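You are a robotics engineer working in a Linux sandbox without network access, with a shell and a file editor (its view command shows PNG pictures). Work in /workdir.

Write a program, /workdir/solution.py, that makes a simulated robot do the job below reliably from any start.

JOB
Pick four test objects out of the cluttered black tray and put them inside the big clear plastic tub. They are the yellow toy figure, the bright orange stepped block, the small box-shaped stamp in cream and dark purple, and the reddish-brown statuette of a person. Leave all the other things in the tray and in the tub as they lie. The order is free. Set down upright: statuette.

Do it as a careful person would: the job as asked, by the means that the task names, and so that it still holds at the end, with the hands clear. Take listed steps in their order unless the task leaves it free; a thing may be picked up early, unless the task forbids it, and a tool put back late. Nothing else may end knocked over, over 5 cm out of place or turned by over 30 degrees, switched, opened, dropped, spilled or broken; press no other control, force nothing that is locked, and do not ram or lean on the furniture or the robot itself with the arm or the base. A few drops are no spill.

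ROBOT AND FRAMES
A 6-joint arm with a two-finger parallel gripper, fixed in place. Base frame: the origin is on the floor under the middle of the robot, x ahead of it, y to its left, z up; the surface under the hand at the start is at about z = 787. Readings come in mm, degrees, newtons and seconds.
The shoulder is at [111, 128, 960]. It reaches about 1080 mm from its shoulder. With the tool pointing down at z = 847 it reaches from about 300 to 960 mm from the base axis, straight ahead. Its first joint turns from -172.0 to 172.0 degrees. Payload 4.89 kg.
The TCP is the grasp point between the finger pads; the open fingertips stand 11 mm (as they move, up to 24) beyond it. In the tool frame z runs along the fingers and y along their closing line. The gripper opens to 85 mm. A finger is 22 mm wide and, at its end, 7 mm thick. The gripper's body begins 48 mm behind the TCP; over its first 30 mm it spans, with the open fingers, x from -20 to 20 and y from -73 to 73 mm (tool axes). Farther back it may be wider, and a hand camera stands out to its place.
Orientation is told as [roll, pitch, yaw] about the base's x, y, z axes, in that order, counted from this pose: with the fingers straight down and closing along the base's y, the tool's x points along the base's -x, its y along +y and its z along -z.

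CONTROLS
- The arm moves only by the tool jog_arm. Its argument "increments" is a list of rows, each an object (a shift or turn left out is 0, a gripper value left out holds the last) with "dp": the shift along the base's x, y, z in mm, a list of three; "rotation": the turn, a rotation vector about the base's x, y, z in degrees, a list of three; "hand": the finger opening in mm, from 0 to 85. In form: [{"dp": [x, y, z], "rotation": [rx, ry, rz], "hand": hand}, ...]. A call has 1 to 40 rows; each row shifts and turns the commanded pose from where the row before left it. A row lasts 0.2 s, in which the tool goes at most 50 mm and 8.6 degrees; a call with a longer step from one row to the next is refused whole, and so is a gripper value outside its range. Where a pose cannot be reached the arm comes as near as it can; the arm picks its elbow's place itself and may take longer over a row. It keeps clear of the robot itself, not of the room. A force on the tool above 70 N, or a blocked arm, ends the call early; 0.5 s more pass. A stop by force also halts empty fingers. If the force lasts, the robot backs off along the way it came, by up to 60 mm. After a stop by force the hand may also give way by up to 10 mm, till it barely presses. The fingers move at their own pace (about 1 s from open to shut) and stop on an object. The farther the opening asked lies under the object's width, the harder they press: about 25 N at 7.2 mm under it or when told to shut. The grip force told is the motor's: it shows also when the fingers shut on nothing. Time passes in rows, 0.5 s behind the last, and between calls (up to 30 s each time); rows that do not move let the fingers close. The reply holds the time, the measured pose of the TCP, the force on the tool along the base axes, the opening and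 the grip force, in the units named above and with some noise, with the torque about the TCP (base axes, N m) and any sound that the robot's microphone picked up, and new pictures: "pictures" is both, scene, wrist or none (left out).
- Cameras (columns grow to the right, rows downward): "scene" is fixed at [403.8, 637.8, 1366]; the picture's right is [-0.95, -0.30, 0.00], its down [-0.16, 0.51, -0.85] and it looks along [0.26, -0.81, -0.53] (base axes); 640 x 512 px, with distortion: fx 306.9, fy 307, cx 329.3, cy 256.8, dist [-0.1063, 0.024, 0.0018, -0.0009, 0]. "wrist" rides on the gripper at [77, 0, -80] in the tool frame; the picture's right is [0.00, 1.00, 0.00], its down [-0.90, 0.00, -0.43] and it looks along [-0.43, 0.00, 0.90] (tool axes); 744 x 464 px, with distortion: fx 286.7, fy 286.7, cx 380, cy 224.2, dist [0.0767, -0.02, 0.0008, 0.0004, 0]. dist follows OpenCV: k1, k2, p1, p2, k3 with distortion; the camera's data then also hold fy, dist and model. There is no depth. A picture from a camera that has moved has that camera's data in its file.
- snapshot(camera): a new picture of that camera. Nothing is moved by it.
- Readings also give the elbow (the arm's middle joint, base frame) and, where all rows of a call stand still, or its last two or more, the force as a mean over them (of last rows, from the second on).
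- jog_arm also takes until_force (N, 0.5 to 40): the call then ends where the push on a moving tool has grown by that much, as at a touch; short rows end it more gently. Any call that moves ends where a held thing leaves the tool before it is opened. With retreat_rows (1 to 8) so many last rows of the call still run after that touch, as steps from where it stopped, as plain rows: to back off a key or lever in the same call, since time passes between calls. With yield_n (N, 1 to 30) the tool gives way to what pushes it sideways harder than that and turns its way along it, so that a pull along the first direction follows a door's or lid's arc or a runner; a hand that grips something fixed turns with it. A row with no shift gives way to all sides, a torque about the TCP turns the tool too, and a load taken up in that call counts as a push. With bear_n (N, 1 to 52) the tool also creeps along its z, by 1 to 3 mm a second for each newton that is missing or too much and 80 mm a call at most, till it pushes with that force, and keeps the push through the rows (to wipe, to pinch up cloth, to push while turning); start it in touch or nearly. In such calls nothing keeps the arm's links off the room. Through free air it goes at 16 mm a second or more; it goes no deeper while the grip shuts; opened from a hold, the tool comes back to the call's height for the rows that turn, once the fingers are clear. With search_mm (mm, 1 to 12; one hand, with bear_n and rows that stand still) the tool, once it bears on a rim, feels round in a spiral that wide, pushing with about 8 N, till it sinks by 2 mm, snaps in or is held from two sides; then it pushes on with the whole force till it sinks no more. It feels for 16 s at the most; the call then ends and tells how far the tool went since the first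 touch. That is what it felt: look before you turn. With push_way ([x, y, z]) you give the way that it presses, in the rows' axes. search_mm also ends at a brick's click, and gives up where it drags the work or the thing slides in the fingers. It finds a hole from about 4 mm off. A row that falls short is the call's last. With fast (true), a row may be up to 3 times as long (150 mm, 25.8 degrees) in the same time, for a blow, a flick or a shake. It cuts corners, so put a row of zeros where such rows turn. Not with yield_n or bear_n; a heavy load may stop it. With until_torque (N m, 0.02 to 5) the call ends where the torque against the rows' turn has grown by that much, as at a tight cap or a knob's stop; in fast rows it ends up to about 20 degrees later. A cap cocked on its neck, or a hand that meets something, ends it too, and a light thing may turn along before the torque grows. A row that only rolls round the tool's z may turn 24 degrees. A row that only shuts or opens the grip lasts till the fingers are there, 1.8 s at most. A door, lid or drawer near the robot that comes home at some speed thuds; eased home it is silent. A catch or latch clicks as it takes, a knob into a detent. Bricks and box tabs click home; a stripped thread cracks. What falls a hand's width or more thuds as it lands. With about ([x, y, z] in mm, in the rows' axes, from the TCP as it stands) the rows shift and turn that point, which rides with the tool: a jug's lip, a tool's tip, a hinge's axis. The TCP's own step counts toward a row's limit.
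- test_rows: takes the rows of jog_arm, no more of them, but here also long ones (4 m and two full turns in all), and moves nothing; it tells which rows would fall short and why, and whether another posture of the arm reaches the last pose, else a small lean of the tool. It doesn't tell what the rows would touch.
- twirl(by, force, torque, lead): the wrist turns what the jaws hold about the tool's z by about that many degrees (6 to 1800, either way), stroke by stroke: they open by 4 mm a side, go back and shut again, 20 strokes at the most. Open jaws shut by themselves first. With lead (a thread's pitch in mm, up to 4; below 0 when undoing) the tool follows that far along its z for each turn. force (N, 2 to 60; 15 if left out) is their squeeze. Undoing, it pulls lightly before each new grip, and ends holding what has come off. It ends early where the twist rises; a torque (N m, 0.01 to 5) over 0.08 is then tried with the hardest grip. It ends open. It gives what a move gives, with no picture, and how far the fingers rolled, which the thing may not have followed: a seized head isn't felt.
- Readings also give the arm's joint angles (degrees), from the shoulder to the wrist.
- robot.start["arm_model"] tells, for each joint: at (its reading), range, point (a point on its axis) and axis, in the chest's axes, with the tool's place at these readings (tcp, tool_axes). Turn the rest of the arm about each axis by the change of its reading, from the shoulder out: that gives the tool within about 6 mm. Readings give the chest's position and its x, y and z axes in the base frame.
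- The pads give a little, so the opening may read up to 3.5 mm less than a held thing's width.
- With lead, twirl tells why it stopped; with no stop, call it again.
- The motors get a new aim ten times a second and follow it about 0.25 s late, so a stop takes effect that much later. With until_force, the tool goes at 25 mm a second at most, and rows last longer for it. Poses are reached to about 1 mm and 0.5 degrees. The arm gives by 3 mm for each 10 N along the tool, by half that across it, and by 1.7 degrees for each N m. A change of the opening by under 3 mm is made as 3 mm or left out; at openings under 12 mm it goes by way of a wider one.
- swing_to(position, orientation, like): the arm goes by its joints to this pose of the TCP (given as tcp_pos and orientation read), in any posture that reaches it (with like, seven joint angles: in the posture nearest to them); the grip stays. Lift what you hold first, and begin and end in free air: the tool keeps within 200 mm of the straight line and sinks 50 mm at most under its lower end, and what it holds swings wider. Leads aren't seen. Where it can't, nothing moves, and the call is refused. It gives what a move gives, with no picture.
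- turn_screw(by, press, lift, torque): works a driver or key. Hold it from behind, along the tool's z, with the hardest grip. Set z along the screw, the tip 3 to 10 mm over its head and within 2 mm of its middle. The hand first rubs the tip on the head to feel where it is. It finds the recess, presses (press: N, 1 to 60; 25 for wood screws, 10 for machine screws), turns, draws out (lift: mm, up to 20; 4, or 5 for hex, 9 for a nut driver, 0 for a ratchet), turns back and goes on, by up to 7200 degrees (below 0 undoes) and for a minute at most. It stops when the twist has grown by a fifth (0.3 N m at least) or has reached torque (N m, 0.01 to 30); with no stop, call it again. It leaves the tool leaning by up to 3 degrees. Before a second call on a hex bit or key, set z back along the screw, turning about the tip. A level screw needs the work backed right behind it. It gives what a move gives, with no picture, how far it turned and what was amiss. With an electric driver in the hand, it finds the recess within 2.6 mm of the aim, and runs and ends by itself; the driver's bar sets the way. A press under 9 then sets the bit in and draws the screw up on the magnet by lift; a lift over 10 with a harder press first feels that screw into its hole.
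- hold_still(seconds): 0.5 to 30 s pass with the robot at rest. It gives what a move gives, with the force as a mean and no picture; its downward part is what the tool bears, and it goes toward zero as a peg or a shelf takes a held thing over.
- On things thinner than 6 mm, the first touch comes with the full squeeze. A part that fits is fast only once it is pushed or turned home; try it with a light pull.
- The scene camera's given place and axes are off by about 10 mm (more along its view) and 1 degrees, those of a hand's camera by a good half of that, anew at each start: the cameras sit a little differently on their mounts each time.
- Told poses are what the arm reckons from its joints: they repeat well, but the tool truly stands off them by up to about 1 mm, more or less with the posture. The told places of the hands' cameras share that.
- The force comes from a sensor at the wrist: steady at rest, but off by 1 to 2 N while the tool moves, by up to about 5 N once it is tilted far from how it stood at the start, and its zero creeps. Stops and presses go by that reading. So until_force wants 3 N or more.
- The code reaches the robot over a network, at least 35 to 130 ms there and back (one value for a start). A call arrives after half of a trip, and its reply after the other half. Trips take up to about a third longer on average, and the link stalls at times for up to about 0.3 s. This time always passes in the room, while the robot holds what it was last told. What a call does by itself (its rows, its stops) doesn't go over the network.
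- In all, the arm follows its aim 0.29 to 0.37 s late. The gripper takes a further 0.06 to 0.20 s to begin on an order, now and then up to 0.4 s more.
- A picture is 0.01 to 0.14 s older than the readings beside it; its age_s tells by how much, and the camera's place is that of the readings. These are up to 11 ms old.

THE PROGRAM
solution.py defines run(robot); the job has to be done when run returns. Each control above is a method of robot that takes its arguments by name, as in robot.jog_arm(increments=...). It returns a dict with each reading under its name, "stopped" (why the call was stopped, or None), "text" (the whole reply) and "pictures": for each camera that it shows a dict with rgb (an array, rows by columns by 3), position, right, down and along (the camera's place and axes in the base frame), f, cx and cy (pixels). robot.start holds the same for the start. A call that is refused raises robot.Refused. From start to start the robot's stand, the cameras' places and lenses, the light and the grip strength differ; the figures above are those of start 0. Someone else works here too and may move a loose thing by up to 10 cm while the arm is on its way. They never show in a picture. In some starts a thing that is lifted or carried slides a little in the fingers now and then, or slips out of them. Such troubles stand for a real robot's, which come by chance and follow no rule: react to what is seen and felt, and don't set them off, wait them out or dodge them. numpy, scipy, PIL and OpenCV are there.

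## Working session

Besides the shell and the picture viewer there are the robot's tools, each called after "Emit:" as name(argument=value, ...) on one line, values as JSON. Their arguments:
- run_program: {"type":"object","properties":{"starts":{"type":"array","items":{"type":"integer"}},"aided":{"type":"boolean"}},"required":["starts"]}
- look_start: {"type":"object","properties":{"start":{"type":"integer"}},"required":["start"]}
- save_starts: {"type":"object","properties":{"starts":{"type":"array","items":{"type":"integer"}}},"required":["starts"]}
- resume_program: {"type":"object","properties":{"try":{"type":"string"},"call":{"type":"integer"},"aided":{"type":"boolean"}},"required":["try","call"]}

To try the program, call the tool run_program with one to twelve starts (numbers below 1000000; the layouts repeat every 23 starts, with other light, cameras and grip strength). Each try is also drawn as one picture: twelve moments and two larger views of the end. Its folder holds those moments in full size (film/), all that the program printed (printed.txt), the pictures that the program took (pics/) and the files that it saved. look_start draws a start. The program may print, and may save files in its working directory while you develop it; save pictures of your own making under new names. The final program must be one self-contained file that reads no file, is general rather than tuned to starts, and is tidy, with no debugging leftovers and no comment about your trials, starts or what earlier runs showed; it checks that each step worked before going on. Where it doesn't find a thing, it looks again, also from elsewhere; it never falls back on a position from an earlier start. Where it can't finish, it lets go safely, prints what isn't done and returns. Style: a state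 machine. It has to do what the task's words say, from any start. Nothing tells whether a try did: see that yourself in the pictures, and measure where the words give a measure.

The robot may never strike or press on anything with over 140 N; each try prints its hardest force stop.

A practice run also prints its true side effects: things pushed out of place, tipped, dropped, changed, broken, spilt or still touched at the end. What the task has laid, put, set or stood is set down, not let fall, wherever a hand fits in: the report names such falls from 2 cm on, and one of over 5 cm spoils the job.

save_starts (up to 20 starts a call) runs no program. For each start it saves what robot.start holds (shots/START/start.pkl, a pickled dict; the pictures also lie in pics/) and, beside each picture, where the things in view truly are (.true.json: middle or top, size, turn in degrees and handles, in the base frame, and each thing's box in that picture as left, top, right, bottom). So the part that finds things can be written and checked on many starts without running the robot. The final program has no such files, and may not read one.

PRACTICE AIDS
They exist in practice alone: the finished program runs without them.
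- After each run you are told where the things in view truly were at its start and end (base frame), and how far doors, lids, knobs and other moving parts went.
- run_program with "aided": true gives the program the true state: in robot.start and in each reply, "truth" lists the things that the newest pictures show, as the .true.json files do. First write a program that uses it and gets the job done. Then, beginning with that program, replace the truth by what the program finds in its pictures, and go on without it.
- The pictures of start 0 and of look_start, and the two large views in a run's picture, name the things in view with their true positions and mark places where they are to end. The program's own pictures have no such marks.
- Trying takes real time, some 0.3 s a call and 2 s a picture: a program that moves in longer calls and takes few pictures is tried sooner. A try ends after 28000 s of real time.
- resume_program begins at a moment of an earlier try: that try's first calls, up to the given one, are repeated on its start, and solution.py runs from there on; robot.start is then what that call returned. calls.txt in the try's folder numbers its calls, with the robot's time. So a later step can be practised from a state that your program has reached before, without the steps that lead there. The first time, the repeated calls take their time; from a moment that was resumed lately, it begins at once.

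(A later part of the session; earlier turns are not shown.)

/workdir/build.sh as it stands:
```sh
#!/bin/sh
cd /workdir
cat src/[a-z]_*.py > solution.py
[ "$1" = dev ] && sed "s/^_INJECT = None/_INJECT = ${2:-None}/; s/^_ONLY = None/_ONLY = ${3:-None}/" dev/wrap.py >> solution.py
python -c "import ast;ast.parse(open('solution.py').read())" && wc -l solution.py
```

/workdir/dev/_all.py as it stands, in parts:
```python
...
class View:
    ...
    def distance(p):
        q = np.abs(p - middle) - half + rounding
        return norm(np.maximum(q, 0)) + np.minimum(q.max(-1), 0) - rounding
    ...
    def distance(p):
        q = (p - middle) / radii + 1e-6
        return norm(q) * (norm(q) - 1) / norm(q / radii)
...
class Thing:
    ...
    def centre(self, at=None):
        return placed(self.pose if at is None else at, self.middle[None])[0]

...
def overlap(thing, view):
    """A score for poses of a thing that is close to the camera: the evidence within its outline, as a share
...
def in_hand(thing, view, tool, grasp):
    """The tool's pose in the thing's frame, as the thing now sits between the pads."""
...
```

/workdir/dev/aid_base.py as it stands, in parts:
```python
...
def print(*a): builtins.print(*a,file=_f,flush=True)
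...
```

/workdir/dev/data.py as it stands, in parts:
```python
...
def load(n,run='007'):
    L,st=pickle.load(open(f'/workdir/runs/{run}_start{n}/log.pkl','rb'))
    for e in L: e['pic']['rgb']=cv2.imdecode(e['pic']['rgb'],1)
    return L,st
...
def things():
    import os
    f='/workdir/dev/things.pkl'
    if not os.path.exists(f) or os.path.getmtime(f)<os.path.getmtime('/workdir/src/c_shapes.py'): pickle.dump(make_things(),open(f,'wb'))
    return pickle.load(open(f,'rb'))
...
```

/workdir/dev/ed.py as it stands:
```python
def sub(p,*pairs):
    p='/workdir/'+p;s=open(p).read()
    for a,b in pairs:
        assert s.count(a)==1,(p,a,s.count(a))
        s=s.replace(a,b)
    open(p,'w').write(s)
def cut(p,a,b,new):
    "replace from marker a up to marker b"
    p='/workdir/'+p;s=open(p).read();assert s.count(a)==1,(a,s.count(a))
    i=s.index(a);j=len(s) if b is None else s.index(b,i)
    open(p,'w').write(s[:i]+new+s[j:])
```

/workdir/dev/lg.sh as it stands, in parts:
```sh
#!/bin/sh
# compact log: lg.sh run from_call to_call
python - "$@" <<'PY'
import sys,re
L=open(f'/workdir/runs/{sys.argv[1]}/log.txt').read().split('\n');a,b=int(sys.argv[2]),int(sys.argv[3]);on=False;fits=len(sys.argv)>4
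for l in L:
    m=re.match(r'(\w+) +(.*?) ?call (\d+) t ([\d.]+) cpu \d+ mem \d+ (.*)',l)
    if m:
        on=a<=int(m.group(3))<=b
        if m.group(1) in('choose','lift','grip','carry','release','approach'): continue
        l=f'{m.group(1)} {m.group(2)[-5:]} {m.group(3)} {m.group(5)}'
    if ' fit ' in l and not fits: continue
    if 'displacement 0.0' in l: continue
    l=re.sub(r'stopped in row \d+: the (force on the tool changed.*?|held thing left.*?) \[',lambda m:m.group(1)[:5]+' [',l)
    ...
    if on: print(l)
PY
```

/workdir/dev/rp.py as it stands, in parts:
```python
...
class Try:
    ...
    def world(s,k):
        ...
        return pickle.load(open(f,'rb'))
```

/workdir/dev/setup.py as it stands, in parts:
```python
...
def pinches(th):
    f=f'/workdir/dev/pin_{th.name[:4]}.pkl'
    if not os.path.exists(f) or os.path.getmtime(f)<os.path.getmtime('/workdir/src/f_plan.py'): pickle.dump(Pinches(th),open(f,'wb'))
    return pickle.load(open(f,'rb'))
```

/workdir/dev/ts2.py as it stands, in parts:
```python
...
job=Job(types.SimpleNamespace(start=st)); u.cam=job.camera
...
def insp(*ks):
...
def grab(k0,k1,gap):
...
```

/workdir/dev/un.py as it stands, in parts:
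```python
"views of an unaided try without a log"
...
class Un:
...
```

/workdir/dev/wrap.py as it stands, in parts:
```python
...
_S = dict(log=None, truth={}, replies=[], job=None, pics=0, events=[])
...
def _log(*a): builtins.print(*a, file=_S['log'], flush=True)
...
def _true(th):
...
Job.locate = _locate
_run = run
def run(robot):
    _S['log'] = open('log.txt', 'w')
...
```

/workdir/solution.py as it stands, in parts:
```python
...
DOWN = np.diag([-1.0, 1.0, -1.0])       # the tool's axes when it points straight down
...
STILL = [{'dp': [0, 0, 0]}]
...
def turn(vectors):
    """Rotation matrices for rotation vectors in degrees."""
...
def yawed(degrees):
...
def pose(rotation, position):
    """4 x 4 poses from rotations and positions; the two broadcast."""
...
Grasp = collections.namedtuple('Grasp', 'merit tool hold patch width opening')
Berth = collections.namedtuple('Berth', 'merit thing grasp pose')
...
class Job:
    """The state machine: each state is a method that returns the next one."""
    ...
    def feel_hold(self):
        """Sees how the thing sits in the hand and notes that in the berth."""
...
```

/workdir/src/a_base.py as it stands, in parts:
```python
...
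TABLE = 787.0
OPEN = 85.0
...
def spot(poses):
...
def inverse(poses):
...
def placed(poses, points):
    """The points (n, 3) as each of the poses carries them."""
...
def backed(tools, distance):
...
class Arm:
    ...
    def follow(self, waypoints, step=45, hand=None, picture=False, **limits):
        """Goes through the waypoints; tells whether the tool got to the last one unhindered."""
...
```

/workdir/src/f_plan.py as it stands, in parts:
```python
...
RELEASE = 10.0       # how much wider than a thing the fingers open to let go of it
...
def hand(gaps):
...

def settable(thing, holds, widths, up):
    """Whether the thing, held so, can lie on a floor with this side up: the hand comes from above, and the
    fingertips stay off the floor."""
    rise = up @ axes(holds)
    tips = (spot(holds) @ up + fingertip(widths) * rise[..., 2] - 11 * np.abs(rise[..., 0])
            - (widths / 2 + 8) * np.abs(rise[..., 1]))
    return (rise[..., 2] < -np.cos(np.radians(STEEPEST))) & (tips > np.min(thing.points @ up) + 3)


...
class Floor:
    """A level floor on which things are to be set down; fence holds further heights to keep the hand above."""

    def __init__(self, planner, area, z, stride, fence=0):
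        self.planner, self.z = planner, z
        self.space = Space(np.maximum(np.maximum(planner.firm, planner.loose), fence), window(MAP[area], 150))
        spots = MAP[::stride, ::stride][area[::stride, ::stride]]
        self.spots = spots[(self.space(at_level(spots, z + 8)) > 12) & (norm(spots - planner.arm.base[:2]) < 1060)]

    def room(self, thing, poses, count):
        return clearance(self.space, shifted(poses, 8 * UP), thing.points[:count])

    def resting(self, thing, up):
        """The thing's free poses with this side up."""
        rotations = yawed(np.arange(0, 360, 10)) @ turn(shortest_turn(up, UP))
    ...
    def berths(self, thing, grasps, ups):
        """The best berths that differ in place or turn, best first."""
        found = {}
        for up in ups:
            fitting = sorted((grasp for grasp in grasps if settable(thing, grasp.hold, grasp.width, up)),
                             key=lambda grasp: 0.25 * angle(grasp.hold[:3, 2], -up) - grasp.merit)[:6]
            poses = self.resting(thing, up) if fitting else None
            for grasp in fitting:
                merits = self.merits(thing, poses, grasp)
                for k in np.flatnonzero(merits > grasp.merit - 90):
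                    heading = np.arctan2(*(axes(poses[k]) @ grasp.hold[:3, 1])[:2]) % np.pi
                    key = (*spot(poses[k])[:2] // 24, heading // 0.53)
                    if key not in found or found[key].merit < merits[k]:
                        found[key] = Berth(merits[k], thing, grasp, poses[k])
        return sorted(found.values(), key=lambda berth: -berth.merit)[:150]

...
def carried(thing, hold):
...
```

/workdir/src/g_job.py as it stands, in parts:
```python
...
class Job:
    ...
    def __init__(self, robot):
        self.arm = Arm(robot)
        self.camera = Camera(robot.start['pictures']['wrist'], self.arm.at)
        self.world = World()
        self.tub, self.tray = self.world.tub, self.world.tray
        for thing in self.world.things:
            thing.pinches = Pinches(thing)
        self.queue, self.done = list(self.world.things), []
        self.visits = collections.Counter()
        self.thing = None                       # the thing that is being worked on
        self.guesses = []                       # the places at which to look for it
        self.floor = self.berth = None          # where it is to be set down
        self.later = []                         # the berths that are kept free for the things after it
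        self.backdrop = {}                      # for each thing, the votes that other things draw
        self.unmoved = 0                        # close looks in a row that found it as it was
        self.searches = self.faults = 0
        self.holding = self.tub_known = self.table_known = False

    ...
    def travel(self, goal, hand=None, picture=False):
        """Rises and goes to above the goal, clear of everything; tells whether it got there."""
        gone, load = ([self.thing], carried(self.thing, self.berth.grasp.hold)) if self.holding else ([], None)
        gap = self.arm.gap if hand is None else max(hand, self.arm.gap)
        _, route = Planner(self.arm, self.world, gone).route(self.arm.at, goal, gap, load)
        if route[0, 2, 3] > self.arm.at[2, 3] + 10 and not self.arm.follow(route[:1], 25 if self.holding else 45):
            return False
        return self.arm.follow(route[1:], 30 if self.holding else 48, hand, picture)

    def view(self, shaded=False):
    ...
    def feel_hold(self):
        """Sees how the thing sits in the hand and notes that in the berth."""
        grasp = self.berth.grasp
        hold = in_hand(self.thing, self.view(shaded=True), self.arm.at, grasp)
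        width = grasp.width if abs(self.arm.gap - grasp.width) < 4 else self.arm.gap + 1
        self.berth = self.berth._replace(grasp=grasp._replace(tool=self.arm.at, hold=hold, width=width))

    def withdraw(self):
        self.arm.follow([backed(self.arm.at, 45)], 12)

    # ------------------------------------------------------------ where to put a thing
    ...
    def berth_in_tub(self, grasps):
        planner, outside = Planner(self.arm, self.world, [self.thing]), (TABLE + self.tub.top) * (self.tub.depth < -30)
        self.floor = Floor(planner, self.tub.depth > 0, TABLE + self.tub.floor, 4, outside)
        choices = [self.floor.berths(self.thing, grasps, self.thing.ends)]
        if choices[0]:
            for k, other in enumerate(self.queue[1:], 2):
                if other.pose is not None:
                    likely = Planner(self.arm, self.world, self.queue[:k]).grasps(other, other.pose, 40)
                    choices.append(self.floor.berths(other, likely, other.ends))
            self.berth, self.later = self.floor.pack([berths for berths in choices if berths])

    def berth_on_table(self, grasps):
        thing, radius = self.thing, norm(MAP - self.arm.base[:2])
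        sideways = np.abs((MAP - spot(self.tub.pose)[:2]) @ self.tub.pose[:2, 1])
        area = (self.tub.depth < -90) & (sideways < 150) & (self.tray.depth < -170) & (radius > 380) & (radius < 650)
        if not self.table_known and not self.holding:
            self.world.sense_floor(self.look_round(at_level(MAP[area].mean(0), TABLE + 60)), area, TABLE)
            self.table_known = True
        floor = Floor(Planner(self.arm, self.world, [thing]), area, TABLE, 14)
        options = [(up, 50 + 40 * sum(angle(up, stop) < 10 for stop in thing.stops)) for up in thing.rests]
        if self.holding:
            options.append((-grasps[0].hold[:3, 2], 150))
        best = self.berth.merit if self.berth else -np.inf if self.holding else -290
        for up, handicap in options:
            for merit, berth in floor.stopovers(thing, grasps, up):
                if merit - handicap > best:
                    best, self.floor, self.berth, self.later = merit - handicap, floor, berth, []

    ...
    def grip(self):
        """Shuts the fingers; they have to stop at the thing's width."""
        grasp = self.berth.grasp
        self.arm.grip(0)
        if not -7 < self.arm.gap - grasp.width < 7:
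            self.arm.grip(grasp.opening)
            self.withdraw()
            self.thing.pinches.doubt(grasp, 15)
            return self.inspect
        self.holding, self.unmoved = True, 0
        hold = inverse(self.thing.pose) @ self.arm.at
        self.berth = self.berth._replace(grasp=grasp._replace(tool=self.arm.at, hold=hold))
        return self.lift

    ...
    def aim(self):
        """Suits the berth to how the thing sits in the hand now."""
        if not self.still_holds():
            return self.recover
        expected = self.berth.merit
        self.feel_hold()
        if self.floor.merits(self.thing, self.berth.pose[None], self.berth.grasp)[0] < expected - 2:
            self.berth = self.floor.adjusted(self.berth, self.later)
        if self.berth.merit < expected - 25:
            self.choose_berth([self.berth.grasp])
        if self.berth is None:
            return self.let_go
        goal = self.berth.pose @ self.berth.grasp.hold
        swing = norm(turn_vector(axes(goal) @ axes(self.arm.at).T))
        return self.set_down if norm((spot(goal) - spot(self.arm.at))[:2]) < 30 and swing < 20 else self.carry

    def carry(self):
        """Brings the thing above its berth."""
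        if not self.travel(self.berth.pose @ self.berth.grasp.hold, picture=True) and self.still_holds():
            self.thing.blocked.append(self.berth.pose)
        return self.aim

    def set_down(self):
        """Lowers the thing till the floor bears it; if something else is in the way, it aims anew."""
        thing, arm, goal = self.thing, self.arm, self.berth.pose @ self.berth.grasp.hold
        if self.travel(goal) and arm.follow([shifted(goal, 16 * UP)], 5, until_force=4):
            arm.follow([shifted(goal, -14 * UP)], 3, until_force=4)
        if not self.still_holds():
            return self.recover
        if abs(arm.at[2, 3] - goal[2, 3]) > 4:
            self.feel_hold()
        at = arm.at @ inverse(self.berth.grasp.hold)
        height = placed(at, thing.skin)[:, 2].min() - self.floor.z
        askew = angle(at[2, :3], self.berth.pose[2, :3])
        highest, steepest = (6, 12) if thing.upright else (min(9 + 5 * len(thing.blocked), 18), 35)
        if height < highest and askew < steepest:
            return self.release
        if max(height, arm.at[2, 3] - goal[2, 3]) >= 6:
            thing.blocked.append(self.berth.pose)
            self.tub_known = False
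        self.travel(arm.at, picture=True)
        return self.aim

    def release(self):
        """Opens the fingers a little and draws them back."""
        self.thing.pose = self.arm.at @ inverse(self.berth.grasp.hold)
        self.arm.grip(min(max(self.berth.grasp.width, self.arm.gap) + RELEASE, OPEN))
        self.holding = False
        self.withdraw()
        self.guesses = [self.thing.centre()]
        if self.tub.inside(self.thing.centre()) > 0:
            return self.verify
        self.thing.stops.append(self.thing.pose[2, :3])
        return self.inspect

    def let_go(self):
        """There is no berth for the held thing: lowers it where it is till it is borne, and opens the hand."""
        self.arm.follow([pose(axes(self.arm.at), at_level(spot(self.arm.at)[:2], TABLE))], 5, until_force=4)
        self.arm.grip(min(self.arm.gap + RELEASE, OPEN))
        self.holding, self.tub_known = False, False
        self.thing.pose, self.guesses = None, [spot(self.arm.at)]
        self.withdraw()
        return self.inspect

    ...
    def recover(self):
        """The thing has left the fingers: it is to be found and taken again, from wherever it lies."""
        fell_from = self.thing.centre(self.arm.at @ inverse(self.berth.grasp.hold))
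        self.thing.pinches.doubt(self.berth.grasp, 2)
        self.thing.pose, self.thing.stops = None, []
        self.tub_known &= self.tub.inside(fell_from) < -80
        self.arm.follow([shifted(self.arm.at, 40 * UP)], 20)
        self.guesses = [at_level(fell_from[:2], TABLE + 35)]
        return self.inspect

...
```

```bash
cd /workdir/dev && cat > ts4.py <<'E'
src=open('ts2.py').read()
exec(src.split('grab(86,90,29)')[0])
grab(86,90,29)
job.guesses=[np.array([519,-415,860.])]; insp(104,105,107,108); grab(113,116,29)
job.guesses=[np.array([519,-415,860.])]; insp(124,125,126,128); grab(133,136,29)
job.guesses=[np.array([490,-455,811.])]; insp(147,148,149,151)
for gap in (66,68,72,75): print('gap',gap); grab(154,157,gap)
E
python ts4.py; python - <<'E'
from PIL import Image
im=Image.new('RGB',(1488,928))
for i,n in enumerate(['064','157','116','163']): im.paste(Image.open(f'/workdir/runs/021_start1002/pics/{n}_wrist.png'),(i%2*744,i//2*464))
im.save('/tmp/m2.png')
E
```

```text
inspect plan [  0.  -0.  -5. 697.  55. 840.]
verify choose
inspect plan [  0.   0.  -3. 718. 136. 824.]
inspect plan [   0.    0.  159.  957. -441.  811.]
plan grasp -22 [ 899. -419.  820.   -5.  -14. -201.] hold [  -0. -165.   -0.   62.    0.    9.] w 31 berth -29 [ 844. -431.  820.   -0.  -15. -181.] z 790.0
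   real tool [ 901. -419.  820.   -6.  -14. -201.]
   hold before [   0.7 -165.    -0.5   59.7   -0.5    9.5] after [   1.4 -151.2   -0.8   61.1   -0.5   12.5] merit [-inf]
    carry
aim grasp -22 [ 901. -419.  899.   -6.  -14. -201.] hold [   1. -151.   -1.   61.   -0.   13.] w 31 berth -38 [ 838. -429.  824.    1.  -29. -175.] z 790.0
inspect plan [  83.  -59.   83.  519. -415.  857.]
plan grasp 27 [ 518. -416.  914.    0.    0.   19.] hold [-69. -69.  69.  57.   0.   1.] w 31 berth 27 [ 519. -420.  914.    0.    0.  -90.] z 787.0
   real tool [ 517. -407.  922.  -57.  -20.  -71.]
   hold before [-46.5  -0.5 173.7  65.   -1.1  -7.9] after [-59.2   0.5 168.3  63.4  -1.6  -1.3] merit [0.92]
    carry
aim grasp 27 [ 517. -407. 1089.  -57.  -20.  -71.] hold [-59.   1. 168.  63.  -2.  -1.] w 31 berth 18 [ 535. -409.  920.    1.   51. -179.] z 787.0
inspect plan [ -57.  -76.  -57.  520. -414.  857.]
plan grasp 10 [ 517. -406.  922.  -57.  -17.  -73.] hold [  -0. -150.   -0.   65.    0.    9.] w 31 berth -7 [ 917. -417.  820.   13.  -27. -155.] z 790.0
   real tool [ 519. -406.  921.  -58.  -17.  -74.]
   hold before [  -0.2 -150.     0.2   64.5    1.2    8.5] after [   0.  -146.9    1.9   62.3    0.7    7.2] merit [-inf]
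    carry
aim grasp 10 [ 519. -406. 1088.  -58.  -17.  -74.] hold [   0. -147.    2.   62.    1.    7.] w 31 berth -21 [ 921. -412.  818.   19.  -27. -147.] z 790.0
inspect plan [   0.   -0.   60.  488. -459.  808.]
gap 66
plan grasp 5 [ 476. -478.  808.   13.   -8.   60.] hold [  0. 165.   0. -22.  -0.  -0.] w 73 berth -13 [ 916. -427.  811.   -6.  -14.  -23.] z 790.0
   real tool [ 477. -479.  808.   13.   -8.   60.]
   hold before [  0.  165.1  -0.1 -23.1  -0.9  -0.4] after [  0.7 168.2  -1.  -23.9  -0.3  -2.9] merit [-inf]
    set_down
aim grasp 5 [ 477. -479.  954.   13.   -8.   59.] hold [  1. 168.  -1. -24.  -0.  -3.] w 67 berth 4 [ 480. -469.  815.    0.    0.   60.] z 787.0
gap 68
plan grasp 5 [ 476. -478.  808.   13.   -8.   60.] hold [  0. 165.   0. -22.  -0.  -0.] w 73 berth -13 [ 916. -427.  811.   -6.  -14.  -23.] z 790.0
   real tool [ 477. -479.  808.   13.   -8.   60.]
   hold before [  0.  165.1  -0.1 -23.1  -0.9  -0.4] after [  0.5 167.8  -0.3 -23.8  -0.3  -2.8] merit [-inf]
    set_down
aim grasp 5 [ 477. -479.  954.   13.   -8.   59.] hold [  0. 168.  -0. -24.  -0.  -3.] w 69 berth 4 [ 480. -469.  816.    0.    0.   60.] z 787.0
gap 72
plan grasp 5 [ 476. -478.  808.   13.   -8.   60.] hold [  0. 165.   0. -22.  -0.  -0.] w 73 berth -13 [ 916. -427.  811.   -6.  -14.  -23.] z 790.0
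   real tool [ 477. -479.  808.   13.   -8.   60.]
   hold before [  0.  165.1  -0.1 -23.1  -0.9  -0.4] after [  1.2 168.   -0.3 -23.7  -0.8  -2.8] merit [-inf]
    set_down
aim grasp 5 [ 477. -479.  954.   13.   -8.   59.] hold [  1. 168.  -0. -24.  -1.  -3.] w 73 berth 4 [ 481. -469.  815.    0.    0.   59.] z 787.0
gap 75
plan grasp 5 [ 476. -478.  808.   13.   -8.   60.] hold [  0. 165.   0. -22.  -0.  -0.] w 73 berth -13 [ 916. -427.  811.   -6.  -14.  -23.] z 790.0
   real tool [ 477. -479.  808.   13.   -8.   60.]
   hold before [  0.  165.1  -0.1 -23.1  -0.9  -0.4] after [  0.5 167.9   0.2 -23.7  -0.3  -2.8] merit [-inf]
    set_down
aim grasp 5 [ 477. -479.  954.   13.   -8.   59.] hold [  0. 168.   0. -24.  -0.  -3.] w 73 berth 4 [ 480. -469.  815.    0.    0.   60.] z 787.0
```

View /tmp/m2.png

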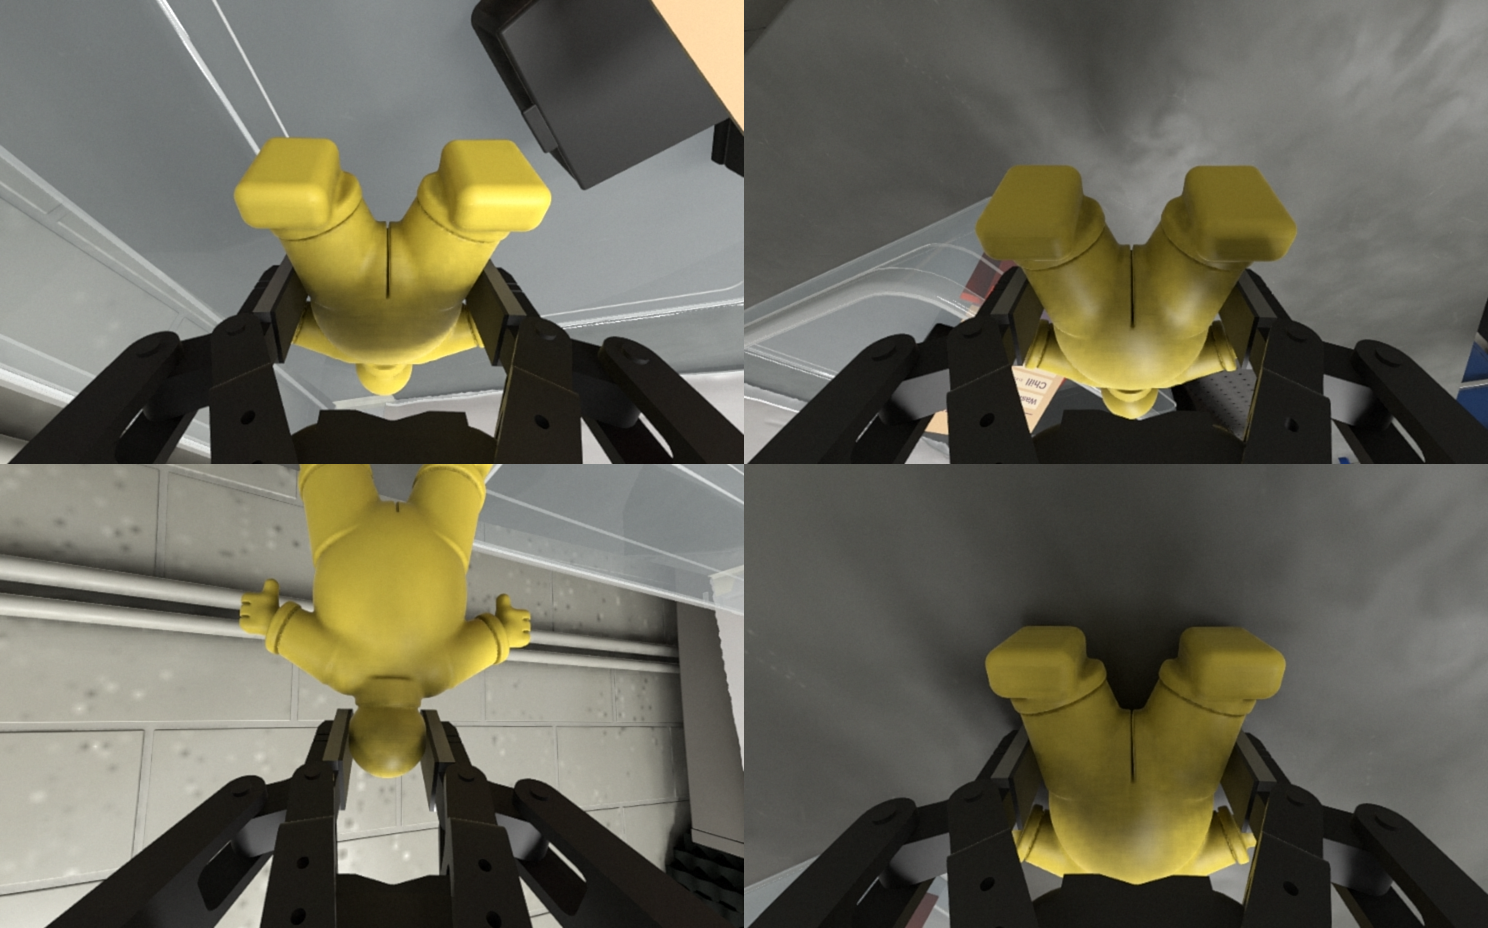

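```bash
cd /workdir && python - <<'E'
import sys; sys.path.insert(0,'dev')
from ed import *
sub('src/f_plan.py',
('''def settable(thing, holds, widths, up):
    """Whether the thing, held so, can lie on a floor with this side up: the hand comes from above, and the
    fingertips stay off the floor."""''',
'''def settable(thing, holds, widths, up, spare=3):
    """Whether the thing, held so, can lie on a floor with this side up: the hand comes from above, and the
    fingertips stay off the floor by so much."""'''),
('''(tips > np.min(thing.points @ up) + 3)
''','''(tips > np.min(thing.points @ up) + spare)


def release_gaps(thing, hold, gap):
    """The openings at which to let go of a thing, first those at which the fingers draw back clear of it."""
    plays = np.array([RELEASE + 1, 8, 5])
    gaps, way = np.minimum(gap + plays, OPEN), backed(hold, np.arange(0, 30, 3)[:, None])
    rooms = [min(thing.distance(placed(way, fingers)).min(), 1.5) for fingers in hand(gaps)]
    return gaps[np.argsort(-0.1 * plays - rooms)]
'''),
('''    """A level floor on which things are to be set down; fence holds further heights to keep the hand above."""

    def __init__(self, planner, area, z, stride, fence=0):
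        self.planner, self.z = planner, z
''','''    """A level floor on which things are to be set down; fence holds further heights to keep the hand above.
    Once a thing is held, the fingertips may touch the floor just before it does."""

    def __init__(self, planner, area, z, stride, held, fence=0):
        self.planner, self.z, self.spare = planner, z, -3 if held else 3
'''),
('''if settable(thing, grasp.hold, grasp.width, up)),
                             key''','''if settable(thing, grasp.hold, grasp.width, up, self.spare)),
                             key'''))
sub('src/g_job.py',
('TABLE + self.tub.floor, 4, outside)','TABLE + self.tub.floor, 4, self.holding, outside)'),
('area, TABLE, 14)','area, TABLE, 14, self.holding)'),
('''        self.later = []  ''','''        self.hold = None                        # the tool's pose in the frame of the thing that it holds
        self.later = []  '''),
('''        hold = in_hand(self.thing, self.view(shaded=True), self.arm.at, grasp)
''','''        self.hold = in_hand(self.thing, self.view(shaded=True), self.arm.at, grasp)
'''),
('''tool=self.arm.at, hold=hold, width=width))

    def withdraw(self):
        self.arm.follow([backed(self.arm.at, 45)], 12)
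''','''tool=self.arm.at, hold=self.hold, width=width))

    def unhand(self):
        """Opens the fingers and draws them back. If the thing comes along, caught between them or on their
        outsides, it is lowered again and another opening is tried."""
        thing, arm, down = self.thing, self.arm, self.arm.at
        thing.pose = down @ inverse(self.hold)
        for gap in release_gaps(thing, self.hold, arm.gap):
            arm.grip(gap)
            arm.follow([backed(down, 16)], 8, picture=True)
            left, taken = overlap(thing, self.view(shaded=True))(np.array([thing.pose, arm.at @ inverse(self.hold)]))
            if taken < max(left, 0.05):
                break
            arm.follow([down], 3, until_force=4)
        self.holding, self.guesses = False, [thing.centre()]
        arm.follow([backed(down, 45)], 12)
'''),
('''            self.arm.grip(grasp.opening)
            self.withdraw()
''','''            self.arm.grip(grasp.opening)
            self.arm.follow([backed(self.arm.at, 45)], 12)
'''),
('''        self.holding, self.unmoved = True, 0
        hold = inverse(self.thing.pose) @ self.arm.at
        self.berth = self.berth._replace(grasp=grasp._replace(tool=self.arm.at, hold=hold))
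''','''        self.holding, self.hold, self.unmoved = True, inverse(self.thing.pose) @ self.arm.at, 0
        self.berth = self.berth._replace(grasp=grasp._replace(tool=self.arm.at, hold=self.hold))
'''),
('''carried(self.thing, self.berth.grasp.hold)) if''','''carried(self.thing, self.hold)) if'''),
('''        goal = self.berth.pose @ self.berth.grasp.hold
''','''        goal = self.berth.pose @ self.hold
'''),
('''self.travel(self.berth.pose @ self.berth.grasp.hold, picture''','''self.travel(self.berth.pose @ self.hold, picture'''),
('''self.thing, self.arm, self.berth.pose @ self.berth.grasp.hold''','''self.thing, self.arm, self.berth.pose @ self.hold'''),
('''        at = arm.at @ inverse(self.berth.grasp.hold)''','''        at = arm.at @ inverse(self.hold)'''),
('''self.thing.centre(self.arm.at @ inverse(self.berth.grasp.hold))''','''self.thing.centre(self.arm.at @ inverse(self.hold))'''),
('''        """Opens the fingers a little and draws them back."""
        self.thing.pose = self.arm.at @ inverse(self.berth.grasp.hold)
        self.arm.grip(min(max(self.berth.grasp.width, self.arm.gap) + RELEASE, OPEN))
        self.holding = False
        self.withdraw()
        self.guesses = [self.thing.centre()]
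''','''        """Leaves the thing at its berth."""
        self.unhand()
'''),
('''        self.arm.grip(min(self.arm.gap + RELEASE, OPEN))
        self.holding, self.tub_known = False, False
        self.thing.pose, self.guesses = None, [spot(self.arm.at)]
        self.withdraw()
''','''        self.unhand()
        self.thing.pose, self.tub_known = None, False
'''))
E
grep -n "withdraw\|grasp.hold" src/g_job.py; sed -n 60,94p src/a_base.py; ./build.sh
```

```text
def shortest_turn(a, b):
    """The rotation vector that takes direction a to direction b."""
    return unit(np.cross(a, b) + [1e-9, 0, 0]) * angle(a, b)[..., None]


def lattice(*axes):
    return np.stack(np.meshgrid(*axes, indexing='ij'), -1)


def at_level(flat, z):
    return np.concatenate([flat, np.broadcast_to(np.float32(z), flat.shape[:-1])[..., None]], -1)


def pose(rotation, position):
    """4 x 4 poses from rotations and positions; the two broadcast."""
    position = np.asarray(position, float)
    out = np.zeros(np.broadcast_shapes(rotation.shape[:-2], position.shape[:-1]) + (4, 4))
    out[..., :3, :3], out[..., :3, 3], out[..., 3, 3] = rotation, position, 1
    return out


def spot(poses):
    return poses[..., :3, 3]


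def axes(poses):
    return poses[..., :3, :3]


def shifted(poses, shift):
    return pose(axes(poses), spot(poses) + shift)


def inverse(poses):
    return np.linalg.inv(poses)
1902 solution.py
```

```bash
cd /workdir && python - <<'E'
import pickle,glob,numpy as np
w=pickle.load(open(sorted(glob.glob('runs/024_start1002/w*.pkl'))[0],'rb'))
open('solution.py','a').write(f'''

import types
def run(robot):
    np.set_printoptions(precision=2, suppress=True)
    class Rb:
        start = dict(robot.start, **robot.jog_arm(increments=STILL * 2, pictures='wrist'))
        def jog_arm(s, **k):
            r = robot.jog_arm(**k)
            print('  ', r['tcp_pos'][2], r['finger_gap'], [t['centre'] for t in r.get('truth', []) if t['name'] == 'toy figure'], r['stopped'])
            return r
    job = Job(Rb()); job.camera.error = np.array({w['error'].tolist()}); job.camera.balance = np.float32({w['balance'].tolist()})
    job.thing = toy = job.world.things[1]
    hold = inverse(pose(yawed(-3), [718, 136, 824])) @ pose(turn([-1, -15, 0]) @ yawed(-3) @ DOWN, [695, 137, 827])
    job.berth = Berth(0, toy, Grasp(0, None, hold, np.array([-20., 0, -2]), 72.5, 85), None)
    job.feel_hold(); print(spot(hold), spot(job.hold))
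    down, g0 = job.arm.at, job.arm.gap
    global release_gaps, overlap
    print('order', release_gaps(toy, job.hold, g0), 'unslid', release_gaps(toy, hold, g0))
    ov = overlap
    def overlap(t, v):
        f = ov(t, v)
        def g(p): s = f(p); print('scores', s); return s
        return g
    job.unhand()
    print('forced wide first')
    job.arm.follow([down], 3, until_force=4)
    release_gaps = lambda *a: g0 + np.array([11, 9.5, 5])
    job.unhand()
''')
E
```

```text
(no output)
```

Emit:
resume_program(try="021_start1002", call=52, aided=true)

```text
start 1002: the program ran to its end; ended at 291 s after 11 calls; force stops 0; side effects: none; picture: runs/025_start1002/film.png
truly, at the start (base frame, mm): toy figure middle [718.0, 135.0, 824.0], turned -93.0 degrees; printed step block middle [697.0, 55.0, 840.0], turned -94.0 degrees; self-inking stamp middle [691.0, 4.0, 821.0], turned 89.0 degrees; printed statuette middle [883.0, 294.0, 846.0], turned -90.0 degrees; stamp grip middle [706.0, 3.0, 820.0], slid to -0.0 (shut 0.0, open 11.0); round tape measure middle [768.0, 91.0, 815.0], turned -90.0 degrees
truly, at the end (base frame, mm): toy figure middle [932.0, -435.0, 811.0], turned -112.0 degrees; clear tub top [890.0, -320.0, 790.0], turned -90.0 degrees; printed step block middle [677.0, -422.0, 828.0], turned 117.0 degrees; self-inking stamp middle [691.0, 4.0, 821.0], turned 89.0 degrees; printed statuette middle [883.0, 294.0, 846.0], turned -90.0 degrees; storage tub middle [880.0, -326.0, 854.0], turned -90.0 degrees; project box lid middle [872.0, -291.0, 838.0], turned -68.0 degrees; project box middle [871.0, -289.0, 814.0], turned -68.0 degrees; teether pack middle [782.0, -285.0, 834.0], turned -68.0 degrees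; pin bracket middle [952.0, -216.0, 816.0], turned -78.0 degrees; printed ramp middle [838.0, -182.0, 815.0], turned -87.0 degrees; pipe connector middle [817.0, -20.0, 828.0], turned -90.0 degrees
truly, parts that move: stamp grip slides from 0 (shut) to 11 (open) mm: -0 at the start, -0 to -0 on the way, -0 at the end
[-23.02  -0.21   3.  ] [-18.49  -0.9    7.26]
order [81. 78. 75.] unslid [81. 78. 75.]
   818.5 81.2 [[932.0, -434.0, 812.0]] None
   833.9 81.2 [[928.0, -433.0, 827.0]] None
scores [0.66 0.92]
   819.0 81.2 [[932.0, -435.0, 812.0]] None
   819.2 78.0 [[933.0, -435.0, 811.0]] None
   833.8 78.5 [[933.0, -435.0, 811.0]] None
scores [0.91 0.62]
   862.4 78.0 [[933.0, -435.0, 811.0]] None
forced wide first
   819.3 78.0 [[933.0, -434.0, 811.0]] None
   819.1 80.8 [[933.0, -434.0, 811.0]] None
   834.4 81.2 [[932.0, -435.0, 811.0]] None
scores [0.89 0.6 ]
   862.8 81.2 [[932.0, -435.0, 811.0]] None
```

```bash
cd /workdir && python - <<'E'
import sys; sys.path.insert(0,'dev')
from ed import *
sub('src/f_plan.py',
('plays = np.array([RELEASE + 1, 8, 5])','plays = RELEASE + np.array([1, -5, 10, 22])'),
('return gaps[np.argsort(-0.1 * plays - rooms)]','return gaps[np.argsort(0.12 * np.abs(plays - RELEASE) - rooms)]'))
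sub('dev/wrap.py',
('_run = run\n','''_gaps, _unhand = release_gaps, Job.unhand
def release_gaps(thing, hold, gap):
    g = _gaps(thing, hold, gap); _log('     plays', g - gap); return g
def _unhand2(self):
    global overlap
    ov = overlap
    def overlap(t, v):
        f = ov(t, v)
        def g(p):
            s = f(p); _log(f'     left {s[0]:.2f} taken {s[1]:.2f}', _true(t))
            if s[1] >= max(s[0], 0.05): _S['events'].append('TAKEN')
            return s
        return g
    try: _unhand(self)
    finally: overlap = ov
Job.unhand = _unhand2
_run = run
'''))
E
./build.sh dev "(0.3,0.5,0.3,0.3)"
```

```text
1992 solution.py
```

Emit:
run_program(starts=[64,65,66,67,68,69,70], aided=true)

```text
start 64: the program ran to its end; ended at 1628 s after 364 calls; force stops 0; side effects: none; picture: runs/026_start64/film.png
truly, at the start (base frame, mm): toy figure middle [718.0, 135.0, 824.0], turned -93.0 degrees; printed step block middle [697.0, 55.0, 840.0], turned -94.0 degrees; self-inking stamp middle [691.0, 4.0, 821.0], turned 89.0 degrees; printed statuette middle [883.0, 294.0, 846.0], turned -90.0 degrees
truly, at the end (base frame, mm): toy figure middle [687.0, -431.0, 811.0], turned 131.0 degrees; printed step block middle [668.0, -196.0, 828.0], turned -18.0 degrees; self-inking stamp middle [809.0, -437.0, 808.0], turned -2.0 degrees; printed statuette middle [894.0, -416.0, 834.0], turned 40.0 degrees; round tape measure middle [768.0, 91.0, 815.0], turned -90.0 degrees; pipe connector middle [817.0, -20.0, 828.0], turned -90.0 degrees; wall hook pack middle [829.0, 53.0, 821.0], turned -126.0 degrees; picking tray middle [850.0, 141.0, 831.0], turned -90.0 degrees; dish brush middle [831.0, 202.0, 841.0], turned -71.0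 degrees; magnet pack middle [803.0, 204.0, 809.0], turned -70.0 degrees
truly, parts that move: stamp grip slides from 0 (shut) to 11 (open) mm: -0 at the start, -0 to -0 on the way, -0 at the end
surv insp reco insp set_ veri insp set_ veri insp set_ veri insp DROP reco insp insp set_ insp reco insp insp set_ insp set_ set_ set_ set_ set_ set_ set_ let_ insp insp drag insp insp set_ insp DROP reco insp set_ veri revi fini

start 65: the program ran to its end; ended at 583 s after 128 calls; force stops 0; side effects: none; picture: runs/026_start65/film.png
truly, at the start (base frame, mm): toy figure middle [718.0, 136.0, 824.0], turned -93.0 degrees; printed step block middle [697.0, 55.0, 840.0], turned -94.0 degrees; self-inking stamp middle [691.0, 4.0, 821.0], turned 89.0 degrees; printed statuette middle [883.0, 294.0, 846.0], turned -90.0 degrees
truly, at the end (base frame, mm): toy figure middle [682.0, -435.0, 812.0], turned 126.0 degrees; printed step block middle [666.0, -214.0, 828.0], turned 127.0 degrees; self-inking stamp middle [809.0, -432.0, 808.0], turned 17.0 degrees; printed statuette middle [657.0, -339.0, 834.0], turned 178.0 degrees; round tape measure middle [768.0, 91.0, 815.0], turned -90.0 degrees; pipe connector middle [817.0, -20.0, 828.0], turned -90.0 degrees; wall hook pack middle [820.0, 49.0, 821.0], turned -119.0 degrees; picking tray middle [849.0, 141.0, 831.0], turned -90.0 degrees; dish brush middle [831.0, 202.0, 841.0], turned -71.0 degrees; magnet pack middle [803.0, 204.0, 809.0], turned -70.0 degrees
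truly, parts that move: stamp grip slides from 0 (shut) to 11 (open) mm: -0 at the start, -0 to -0 on the way, -0 at the end
surv insp set_ veri insp set_ veri insp set_ veri insp DROP reco insp set_ veri revi fini

start 66: the program ran to its end; ended at 993 s after 229 calls; force stops 0; side effects: none; picture: runs/026_start66/film.png
truly, at the start (base frame, mm): toy figure middle [718.0, 135.0, 824.0], turned -93.0 degrees; printed step block middle [697.0, 55.0, 840.0], turned -94.0 degrees; self-inking stamp middle [691.0, 4.0, 821.0], turned 89.0 degrees; printed statuette middle [883.0, 294.0, 846.0], turned -90.0 degrees; teether pack middle [782.0, -285.0, 835.0], turned -68.0 degrees; stamp grip middle [706.0, 3.0, 820.0], slid to -0.0 (shut 0.0, open 11.0)
truly, at the end (base frame, mm): toy figure middle [678.0, -429.0, 811.0], turned 130.0 degrees; printed step block middle [669.0, -188.0, 828.0], turned 105.0 degrees; self-inking stamp middle [807.0, -429.0, 808.0], turned -159.0 degrees; printed statuette middle [650.0, -320.0, 834.0], turned -1.0 degrees; round tape measure middle [768.0, 91.0, 815.0], turned -90.0 degrees; pipe connector middle [817.0, -20.0, 828.0], turned -90.0 degrees; wall hook pack middle [821.0, 49.0, 821.0], turned -119.0 degrees; picking tray middle [850.0, 141.0, 831.0], turned -90.0 degrees; dish brush middle [831.0, 202.0, 841.0], turned -71.0 degrees; magnet pack middle [803.0, 204.0, 809.0], turned -70.0 degrees
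truly, parts that move: stamp grip slides from 0 (shut) to 11 (open) mm: -0 at the start, -0 to -0 on the way, -0 at the end
surv insp set_ veri insp reco insp DROP reco insp set_ veri insp reco insp DROP reco insp insp sear insp set_ veri insp DROP reco insp insp reco insp insp set_ veri revi fini

start 67: the program ran to its end; ended at 556 s after 114 calls; force stops 0; side effects: none; picture: runs/026_start67/film.png
truly, at the start (base frame, mm): toy figure middle [718.0, 135.0, 824.0], turned -93.0 degrees; printed step block middle [697.0, 55.0, 840.0], turned -94.0 degrees; self-inking stamp middle [691.0, 4.0, 821.0], turned 89.0 degrees; printed statuette middle [883.0, 294.0, 846.0], turned -90.0 degrees
truly, at the end (base frame, mm): toy figure middle [675.0, -428.0, 811.0], turned 127.0 degrees; printed step block middle [794.0, -435.0, 828.0], turned 167.0 degrees; self-inking stamp middle [657.0, -333.0, 808.0], turned -85.0 degrees; printed statuette middle [866.0, -425.0, 834.0], turned 155.0 degrees; round tape measure middle [768.0, 91.0, 815.0], turned -90.0 degrees; pipe connector middle [817.0, -20.0, 828.0], turned -90.0 degrees; wall hook pack middle [820.0, 49.0, 821.0], turned -119.0 degrees; picking tray middle [850.0, 141.0, 831.0], turned -90.0 degrees; dish brush middle [831.0, 202.0, 841.0], turned -71.0 degrees; magnet pack middle [803.0, 204.0, 809.0], turned -70.0 degrees
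truly, parts that move: stamp grip slides from 0 (shut) to 11 (open) mm: -0 at the start, -0 to -0 on the way, -0 at the end
surv insp set_ veri insp set_ veri insp set_ veri insp set_ veri revi fini

start 68: the program ran to its end; ended at 906 s after 201 calls; force stops 0; side effects: none; picture: runs/026_start68/film.png
truly, at the start (base frame, mm): toy figure middle [718.0, 135.0, 824.0], turned -93.0 degrees; printed step block middle [697.0, 55.0, 840.0], turned -94.0 degrees; self-inking stamp middle [691.0, 4.0, 821.0], turned 89.0 degrees; printed statuette middle [883.0, 294.0, 846.0], turned -90.0 degrees
truly, at the end (base frame, mm): toy figure middle [638.0, -394.0, 811.0], turned 136.0 degrees; printed step block middle [623.0, -249.0, 828.0], turned -134.0 degrees; self-inking stamp middle [775.0, -388.0, 808.0], turned -44.0 degrees; printed statuette middle [622.0, -148.0, 834.0], turned 173.0 degrees; round tape measure middle [768.0, 91.0, 815.0], turned -90.0 degrees; pipe connector middle [817.0, -20.0, 828.0], turned -90.0 degrees; wall hook pack middle [820.0, 49.0, 821.0], turned -119.0 degrees; printed ramp middle [806.0, -147.0, 815.0], turned -88.0 degrees; teether pack middle [753.0, -249.0, 817.0], turned -71.0 degrees; picking tray middle [850.0, 141.0, 831.0], turned -90.0 degrees; dish brush middle [831.0, 202.0, 841.0], turned -71.0 degrees; magnet pack middle [803.0, 204.0, 809.0], turned -70.0 degrees
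truly, parts that move: stamp grip slides from 0 (shut) to 11 (open) mm: -0 at the start, -0 to -0 on the way, -0 at the end
surv insp set_ veri insp set_ veri insp reco insp set_ veri insp DROP reco insp set_ insp reco insp insp set_ veri revi fini

start 69: the program ran to its end; ended at 796 s after 169 calls; force stops 0; side effects: none; picture: runs/026_start69/film.png
truly, at the start (base frame, mm): toy figure middle [768.0, 135.0, 824.0], turned -93.0 degrees; printed step block middle [747.0, 55.0, 840.0], turned -94.0 degrees; self-inking stamp middle [741.0, 4.0, 821.0], turned 89.0 degrees; printed statuette middle [933.0, 294.0, 846.0], turned -90.0 degrees
truly, at the end (base frame, mm): toy figure middle [724.0, -409.0, 811.0], turned -6.0 degrees; printed step block middle [720.0, -187.0, 828.0], turned 98.0 degrees; self-inking stamp middle [825.0, -436.0, 808.0], turned -9.0 degrees; printed statuette middle [897.0, -419.0, 834.0], turned -92.0 degrees; round tape measure middle [818.0, 91.0, 815.0], turned -90.0 degrees; pipe connector middle [867.0, -20.0, 828.0], turned -90.0 degrees; wall hook pack middle [870.0, 49.0, 821.0], turned -119.0 degrees
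truly, parts that move: stamp grip slides from 0 (shut) to 11 (open) mm: -0 at the start, -0 to -0 on the way, -0 at the end
surv insp set_ veri insp DROP reco insp insp set_ insp set_ veri insp set_ veri insp set_ veri revi fini

start 70: the program ran to its end; ended at 865 s after 168 calls; force stops 0; side effects: none; picture: runs/026_start70/film.png
truly, at the start (base frame, mm): toy figure middle [718.0, 86.0, 824.0], turned -93.0 degrees; printed step block middle [697.0, 5.0, 840.0], turned -94.0 degrees; self-inking stamp middle [691.0, -46.0, 821.0], turned 89.0 degrees; printed statuette middle [883.0, 244.0, 846.0], turned -90.0 degrees; teether pack middle [783.0, -334.0, 835.0], turned -68.0 degrees; stamp grip middle [706.0, -46.0, 820.0], slid to -0.0 (shut 0.0, open 11.0)
truly, at the end (base frame, mm): toy figure middle [669.0, -462.0, 813.0], turned 154.0 degrees; printed step block middle [584.0, -168.0, 825.0], turned 170.0 degrees; self-inking stamp middle [771.0, -482.0, 808.0], turned 7.0 degrees; printed statuette middle [846.0, -469.0, 834.0], turned 178.0 degrees; round tape measure middle [768.0, 41.0, 815.0], turned -90.0 degrees; wall hook pack middle [820.0, -1.0, 821.0], turned -119.0 degrees; pipe connector middle [817.0, -70.0, 828.0], turned -90.0 degrees; dish brush middle [831.0, 152.0, 841.0], turned -71.0 degrees; magnet pack middle [803.0, 154.0, 809.0], turned -70.0 degrees; picking tray middle [850.0, 91.0, 831.0], turned -90.0 degrees
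truly, parts that move: stamp grip slides from 0 (shut) to 11 (open) mm: -0 at the start, -0 to -0 on the way, -0 at the end
Not done: the orange stepped block does not lie properly in the tub.
surv insp DROP reco insp insp sear insp drag put_ insp drag put_ insp set_ veri insp set_ veri insp set_ veri insp drag put_ insp drag put_ insp drag put_ give revi fini
```

```bash
cd /workdir && grep -h "left .* taken" runs/026_*/log.txt | awk '{printf "%s/%s ", $2,$4}'; echo; grep -h plays runs/026_*/log.txt | sed 's/\.[0-9]*//g' | awk '{print $2,$3,$4}' | sort | uniq -c; dev/lg.sh 026_start70 0 75 | cut -c1-200 | head -60
```

```text
0.83/0.57 0.87/0.69 0.84/0.18 0.98/0.59 0.77/0.31 0.52/0.12 0.93/0.37 0.96/0.64 0.86/0.55 0.91/0.52 0.68/-0.43 0.86/0.46 0.80/0.61 0.91/0.76 0.67/-0.09 0.95/0.62 0.94/0.58 0.91/0.63 0.12/-1.02 0.94/0.58 0.78/0.53 0.92/0.61 0.64/0.21 0.90/0.74 0.95/0.52 0.94/0.73 0.95/0.66 0.93/0.72 0.84/0.21 0.79/0.49 0.83/0.49 0.76/-0.14 0.88/0.63 
      1 [ 5 11
      1 [10 5 10
      2 [11 20 5
      1 [11 5 11
      1 [11 5 12
      2 [11 5 16
     22 [11 5 20
      1 [8 5 8
      2 [9 5 9
survey 0 [506 -240 1174 0 0 0] gap 85.1
 bins [889 -371 787 0 0 0] [848 92 787 0 0 0] cam [5 1 0 0 0 -0]
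 rough ped block [694 6 845 4 -1 -0] ([697 5 840] -94 0)
 rough oy figure [716 87 824 0 0 -3] ([718 86 824] -93 0)
 rough ple stamp [690 -46 824 -1 0 0] ([691 -46 821] 89 92)
 rough statuette [881 245 850 0 0 1] ([883 244 846] -90 0)
inspect block 13 [792 -250 1000 1 5 -20] gap 85.1
 located True ped block [695 5 840 0 0 -4] true ([697 5 840] -94 0)
 located True oy figure [716 86 824 0 0 -2] true ([718 86 824] -93 0)
 located True ple stamp [690 -46 821 0 0 1] true ([691 -46 821] 89 92)
plan block 17 [685 -16 980 0 0 -160] gap 85.1
 grasp 26 [700 6 863 0 0 -5] hold [5 0 22 0 180 0] w 33 o 53 berth 24 [663 -396 850 0 0 -210] room [9] [11]
aim block 23 [700 6 968 0 0 -4] gap 32.8
 grasp 26 [700 6 968 0 0 -4] hold [5 0 23 0 -179 0] w 33 o 53 berth 24 [663 -395 851 0 0 -210] room [9] [9]
 held [695 6 944 0 0 -4] true ([697 6 945] -94 0)
 stop 25 PRACTICE DROP [587 -283 1017] [1 0 0] gap 0.0
aim block 26 [587 -284 1037 0 0 -157] gap 0.0
 grasp 26 [700 6 968 0 0 -4] hold [5 0 23 0 -179 0] w 33 o 53 berth 24 [663 -395 851 0 0 -210] room [9] [9]
 held [591 -282 1033 0 0 -157] true ([584 -168 825] 170 0)
recover block 27 [587 -284 1057 0 0 -157] gap 0.0
inspect block 28 [587 -284 1097 0 0 -157] gap 0.0
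 located False ped block False true ([584 -168 825] 170 0)
inspect block 32 [639 -332 967 0 0 100] gap 85.1
search block 32 [639 -332 967 0 0 100] gap 85.1
inspect block 38 [720 -381 1080 0 0 60] gap 85.1
 located True ped block [584 -166 824 0 0 -99] true ([584 -168 825] 170 0)
plan block 42 [571 -178 968 0 0 -160] gap 85.1
drag block 49 [792 -251 1000 1 5 -20] gap 85.1
 drag -> put_off 4s
put_off block 49 [792 -251 1000 1 5 -20] gap 85.1
inspect block 49 [792 -251 1000 1 5 -20] gap 85.1
 located True ped block [584 -165 824 0 0 -99] true ([584 -168 825] 170 0)
 located True ple stamp [704 -36 819 -8 -11 -95] true ([691 -46 821] 89 92)
plan block 53 [571 -188 967 0 0 -140] gap 85.1
drag block 60 [792 -251 999 2 5 -20] gap 85.1
 drag -> put_off 4s
put_off block 60 [792 -251 999 2 5 -20] gap 85.1
inspect igure 60 [792 -251 999 2 5 -20] gap 85.1
 located True oy figure [716 86 824 0 0 -3] true ([718 86 824] -93 0)
 located True ple stamp [691 -46 821 0 0 -0] true ([691 -46 821] 89 92)
plan igure 64 [694 67 967 0 0 -160] gap 85.1
 grasp 6 [688 87 821 0 0 -3] hold [-28 0 -3 0 180 0] w 75 o 85 berth -7 [686 -440 808 0 0 -111] room [-1] [3]
aim igure 70 [689 87 941 0 0 -3] gap 74.9
 grasp 6 [689 87 941 0 0 -3] hold [-27 0 -2 0 -179 -0] w 75 o 85 berth -12 [683 -439 808 0 0 -114] room [1] [1]
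 held [716 86 943 0 0 -3] true ([717 85 943] -93 2)
aim igure 71 [683 -439 967 0 0 -114] gap 74.9
 grasp 6 [683 -439 967 0 0 -114] hold [-27 0 -4 0 -179 -0] w 75 o 85 berth -12 [684 -440 807 0 0 -114] room [1] [-1]
 held [671 -463 971 0 0 -114] true ([672 -464 968] 156 2)
set_down igure 71 [683 -439 967 0 0 -114] gap 74.9
 stop 74 force [683 -440 816] [0 0 1] gap 74.9
```

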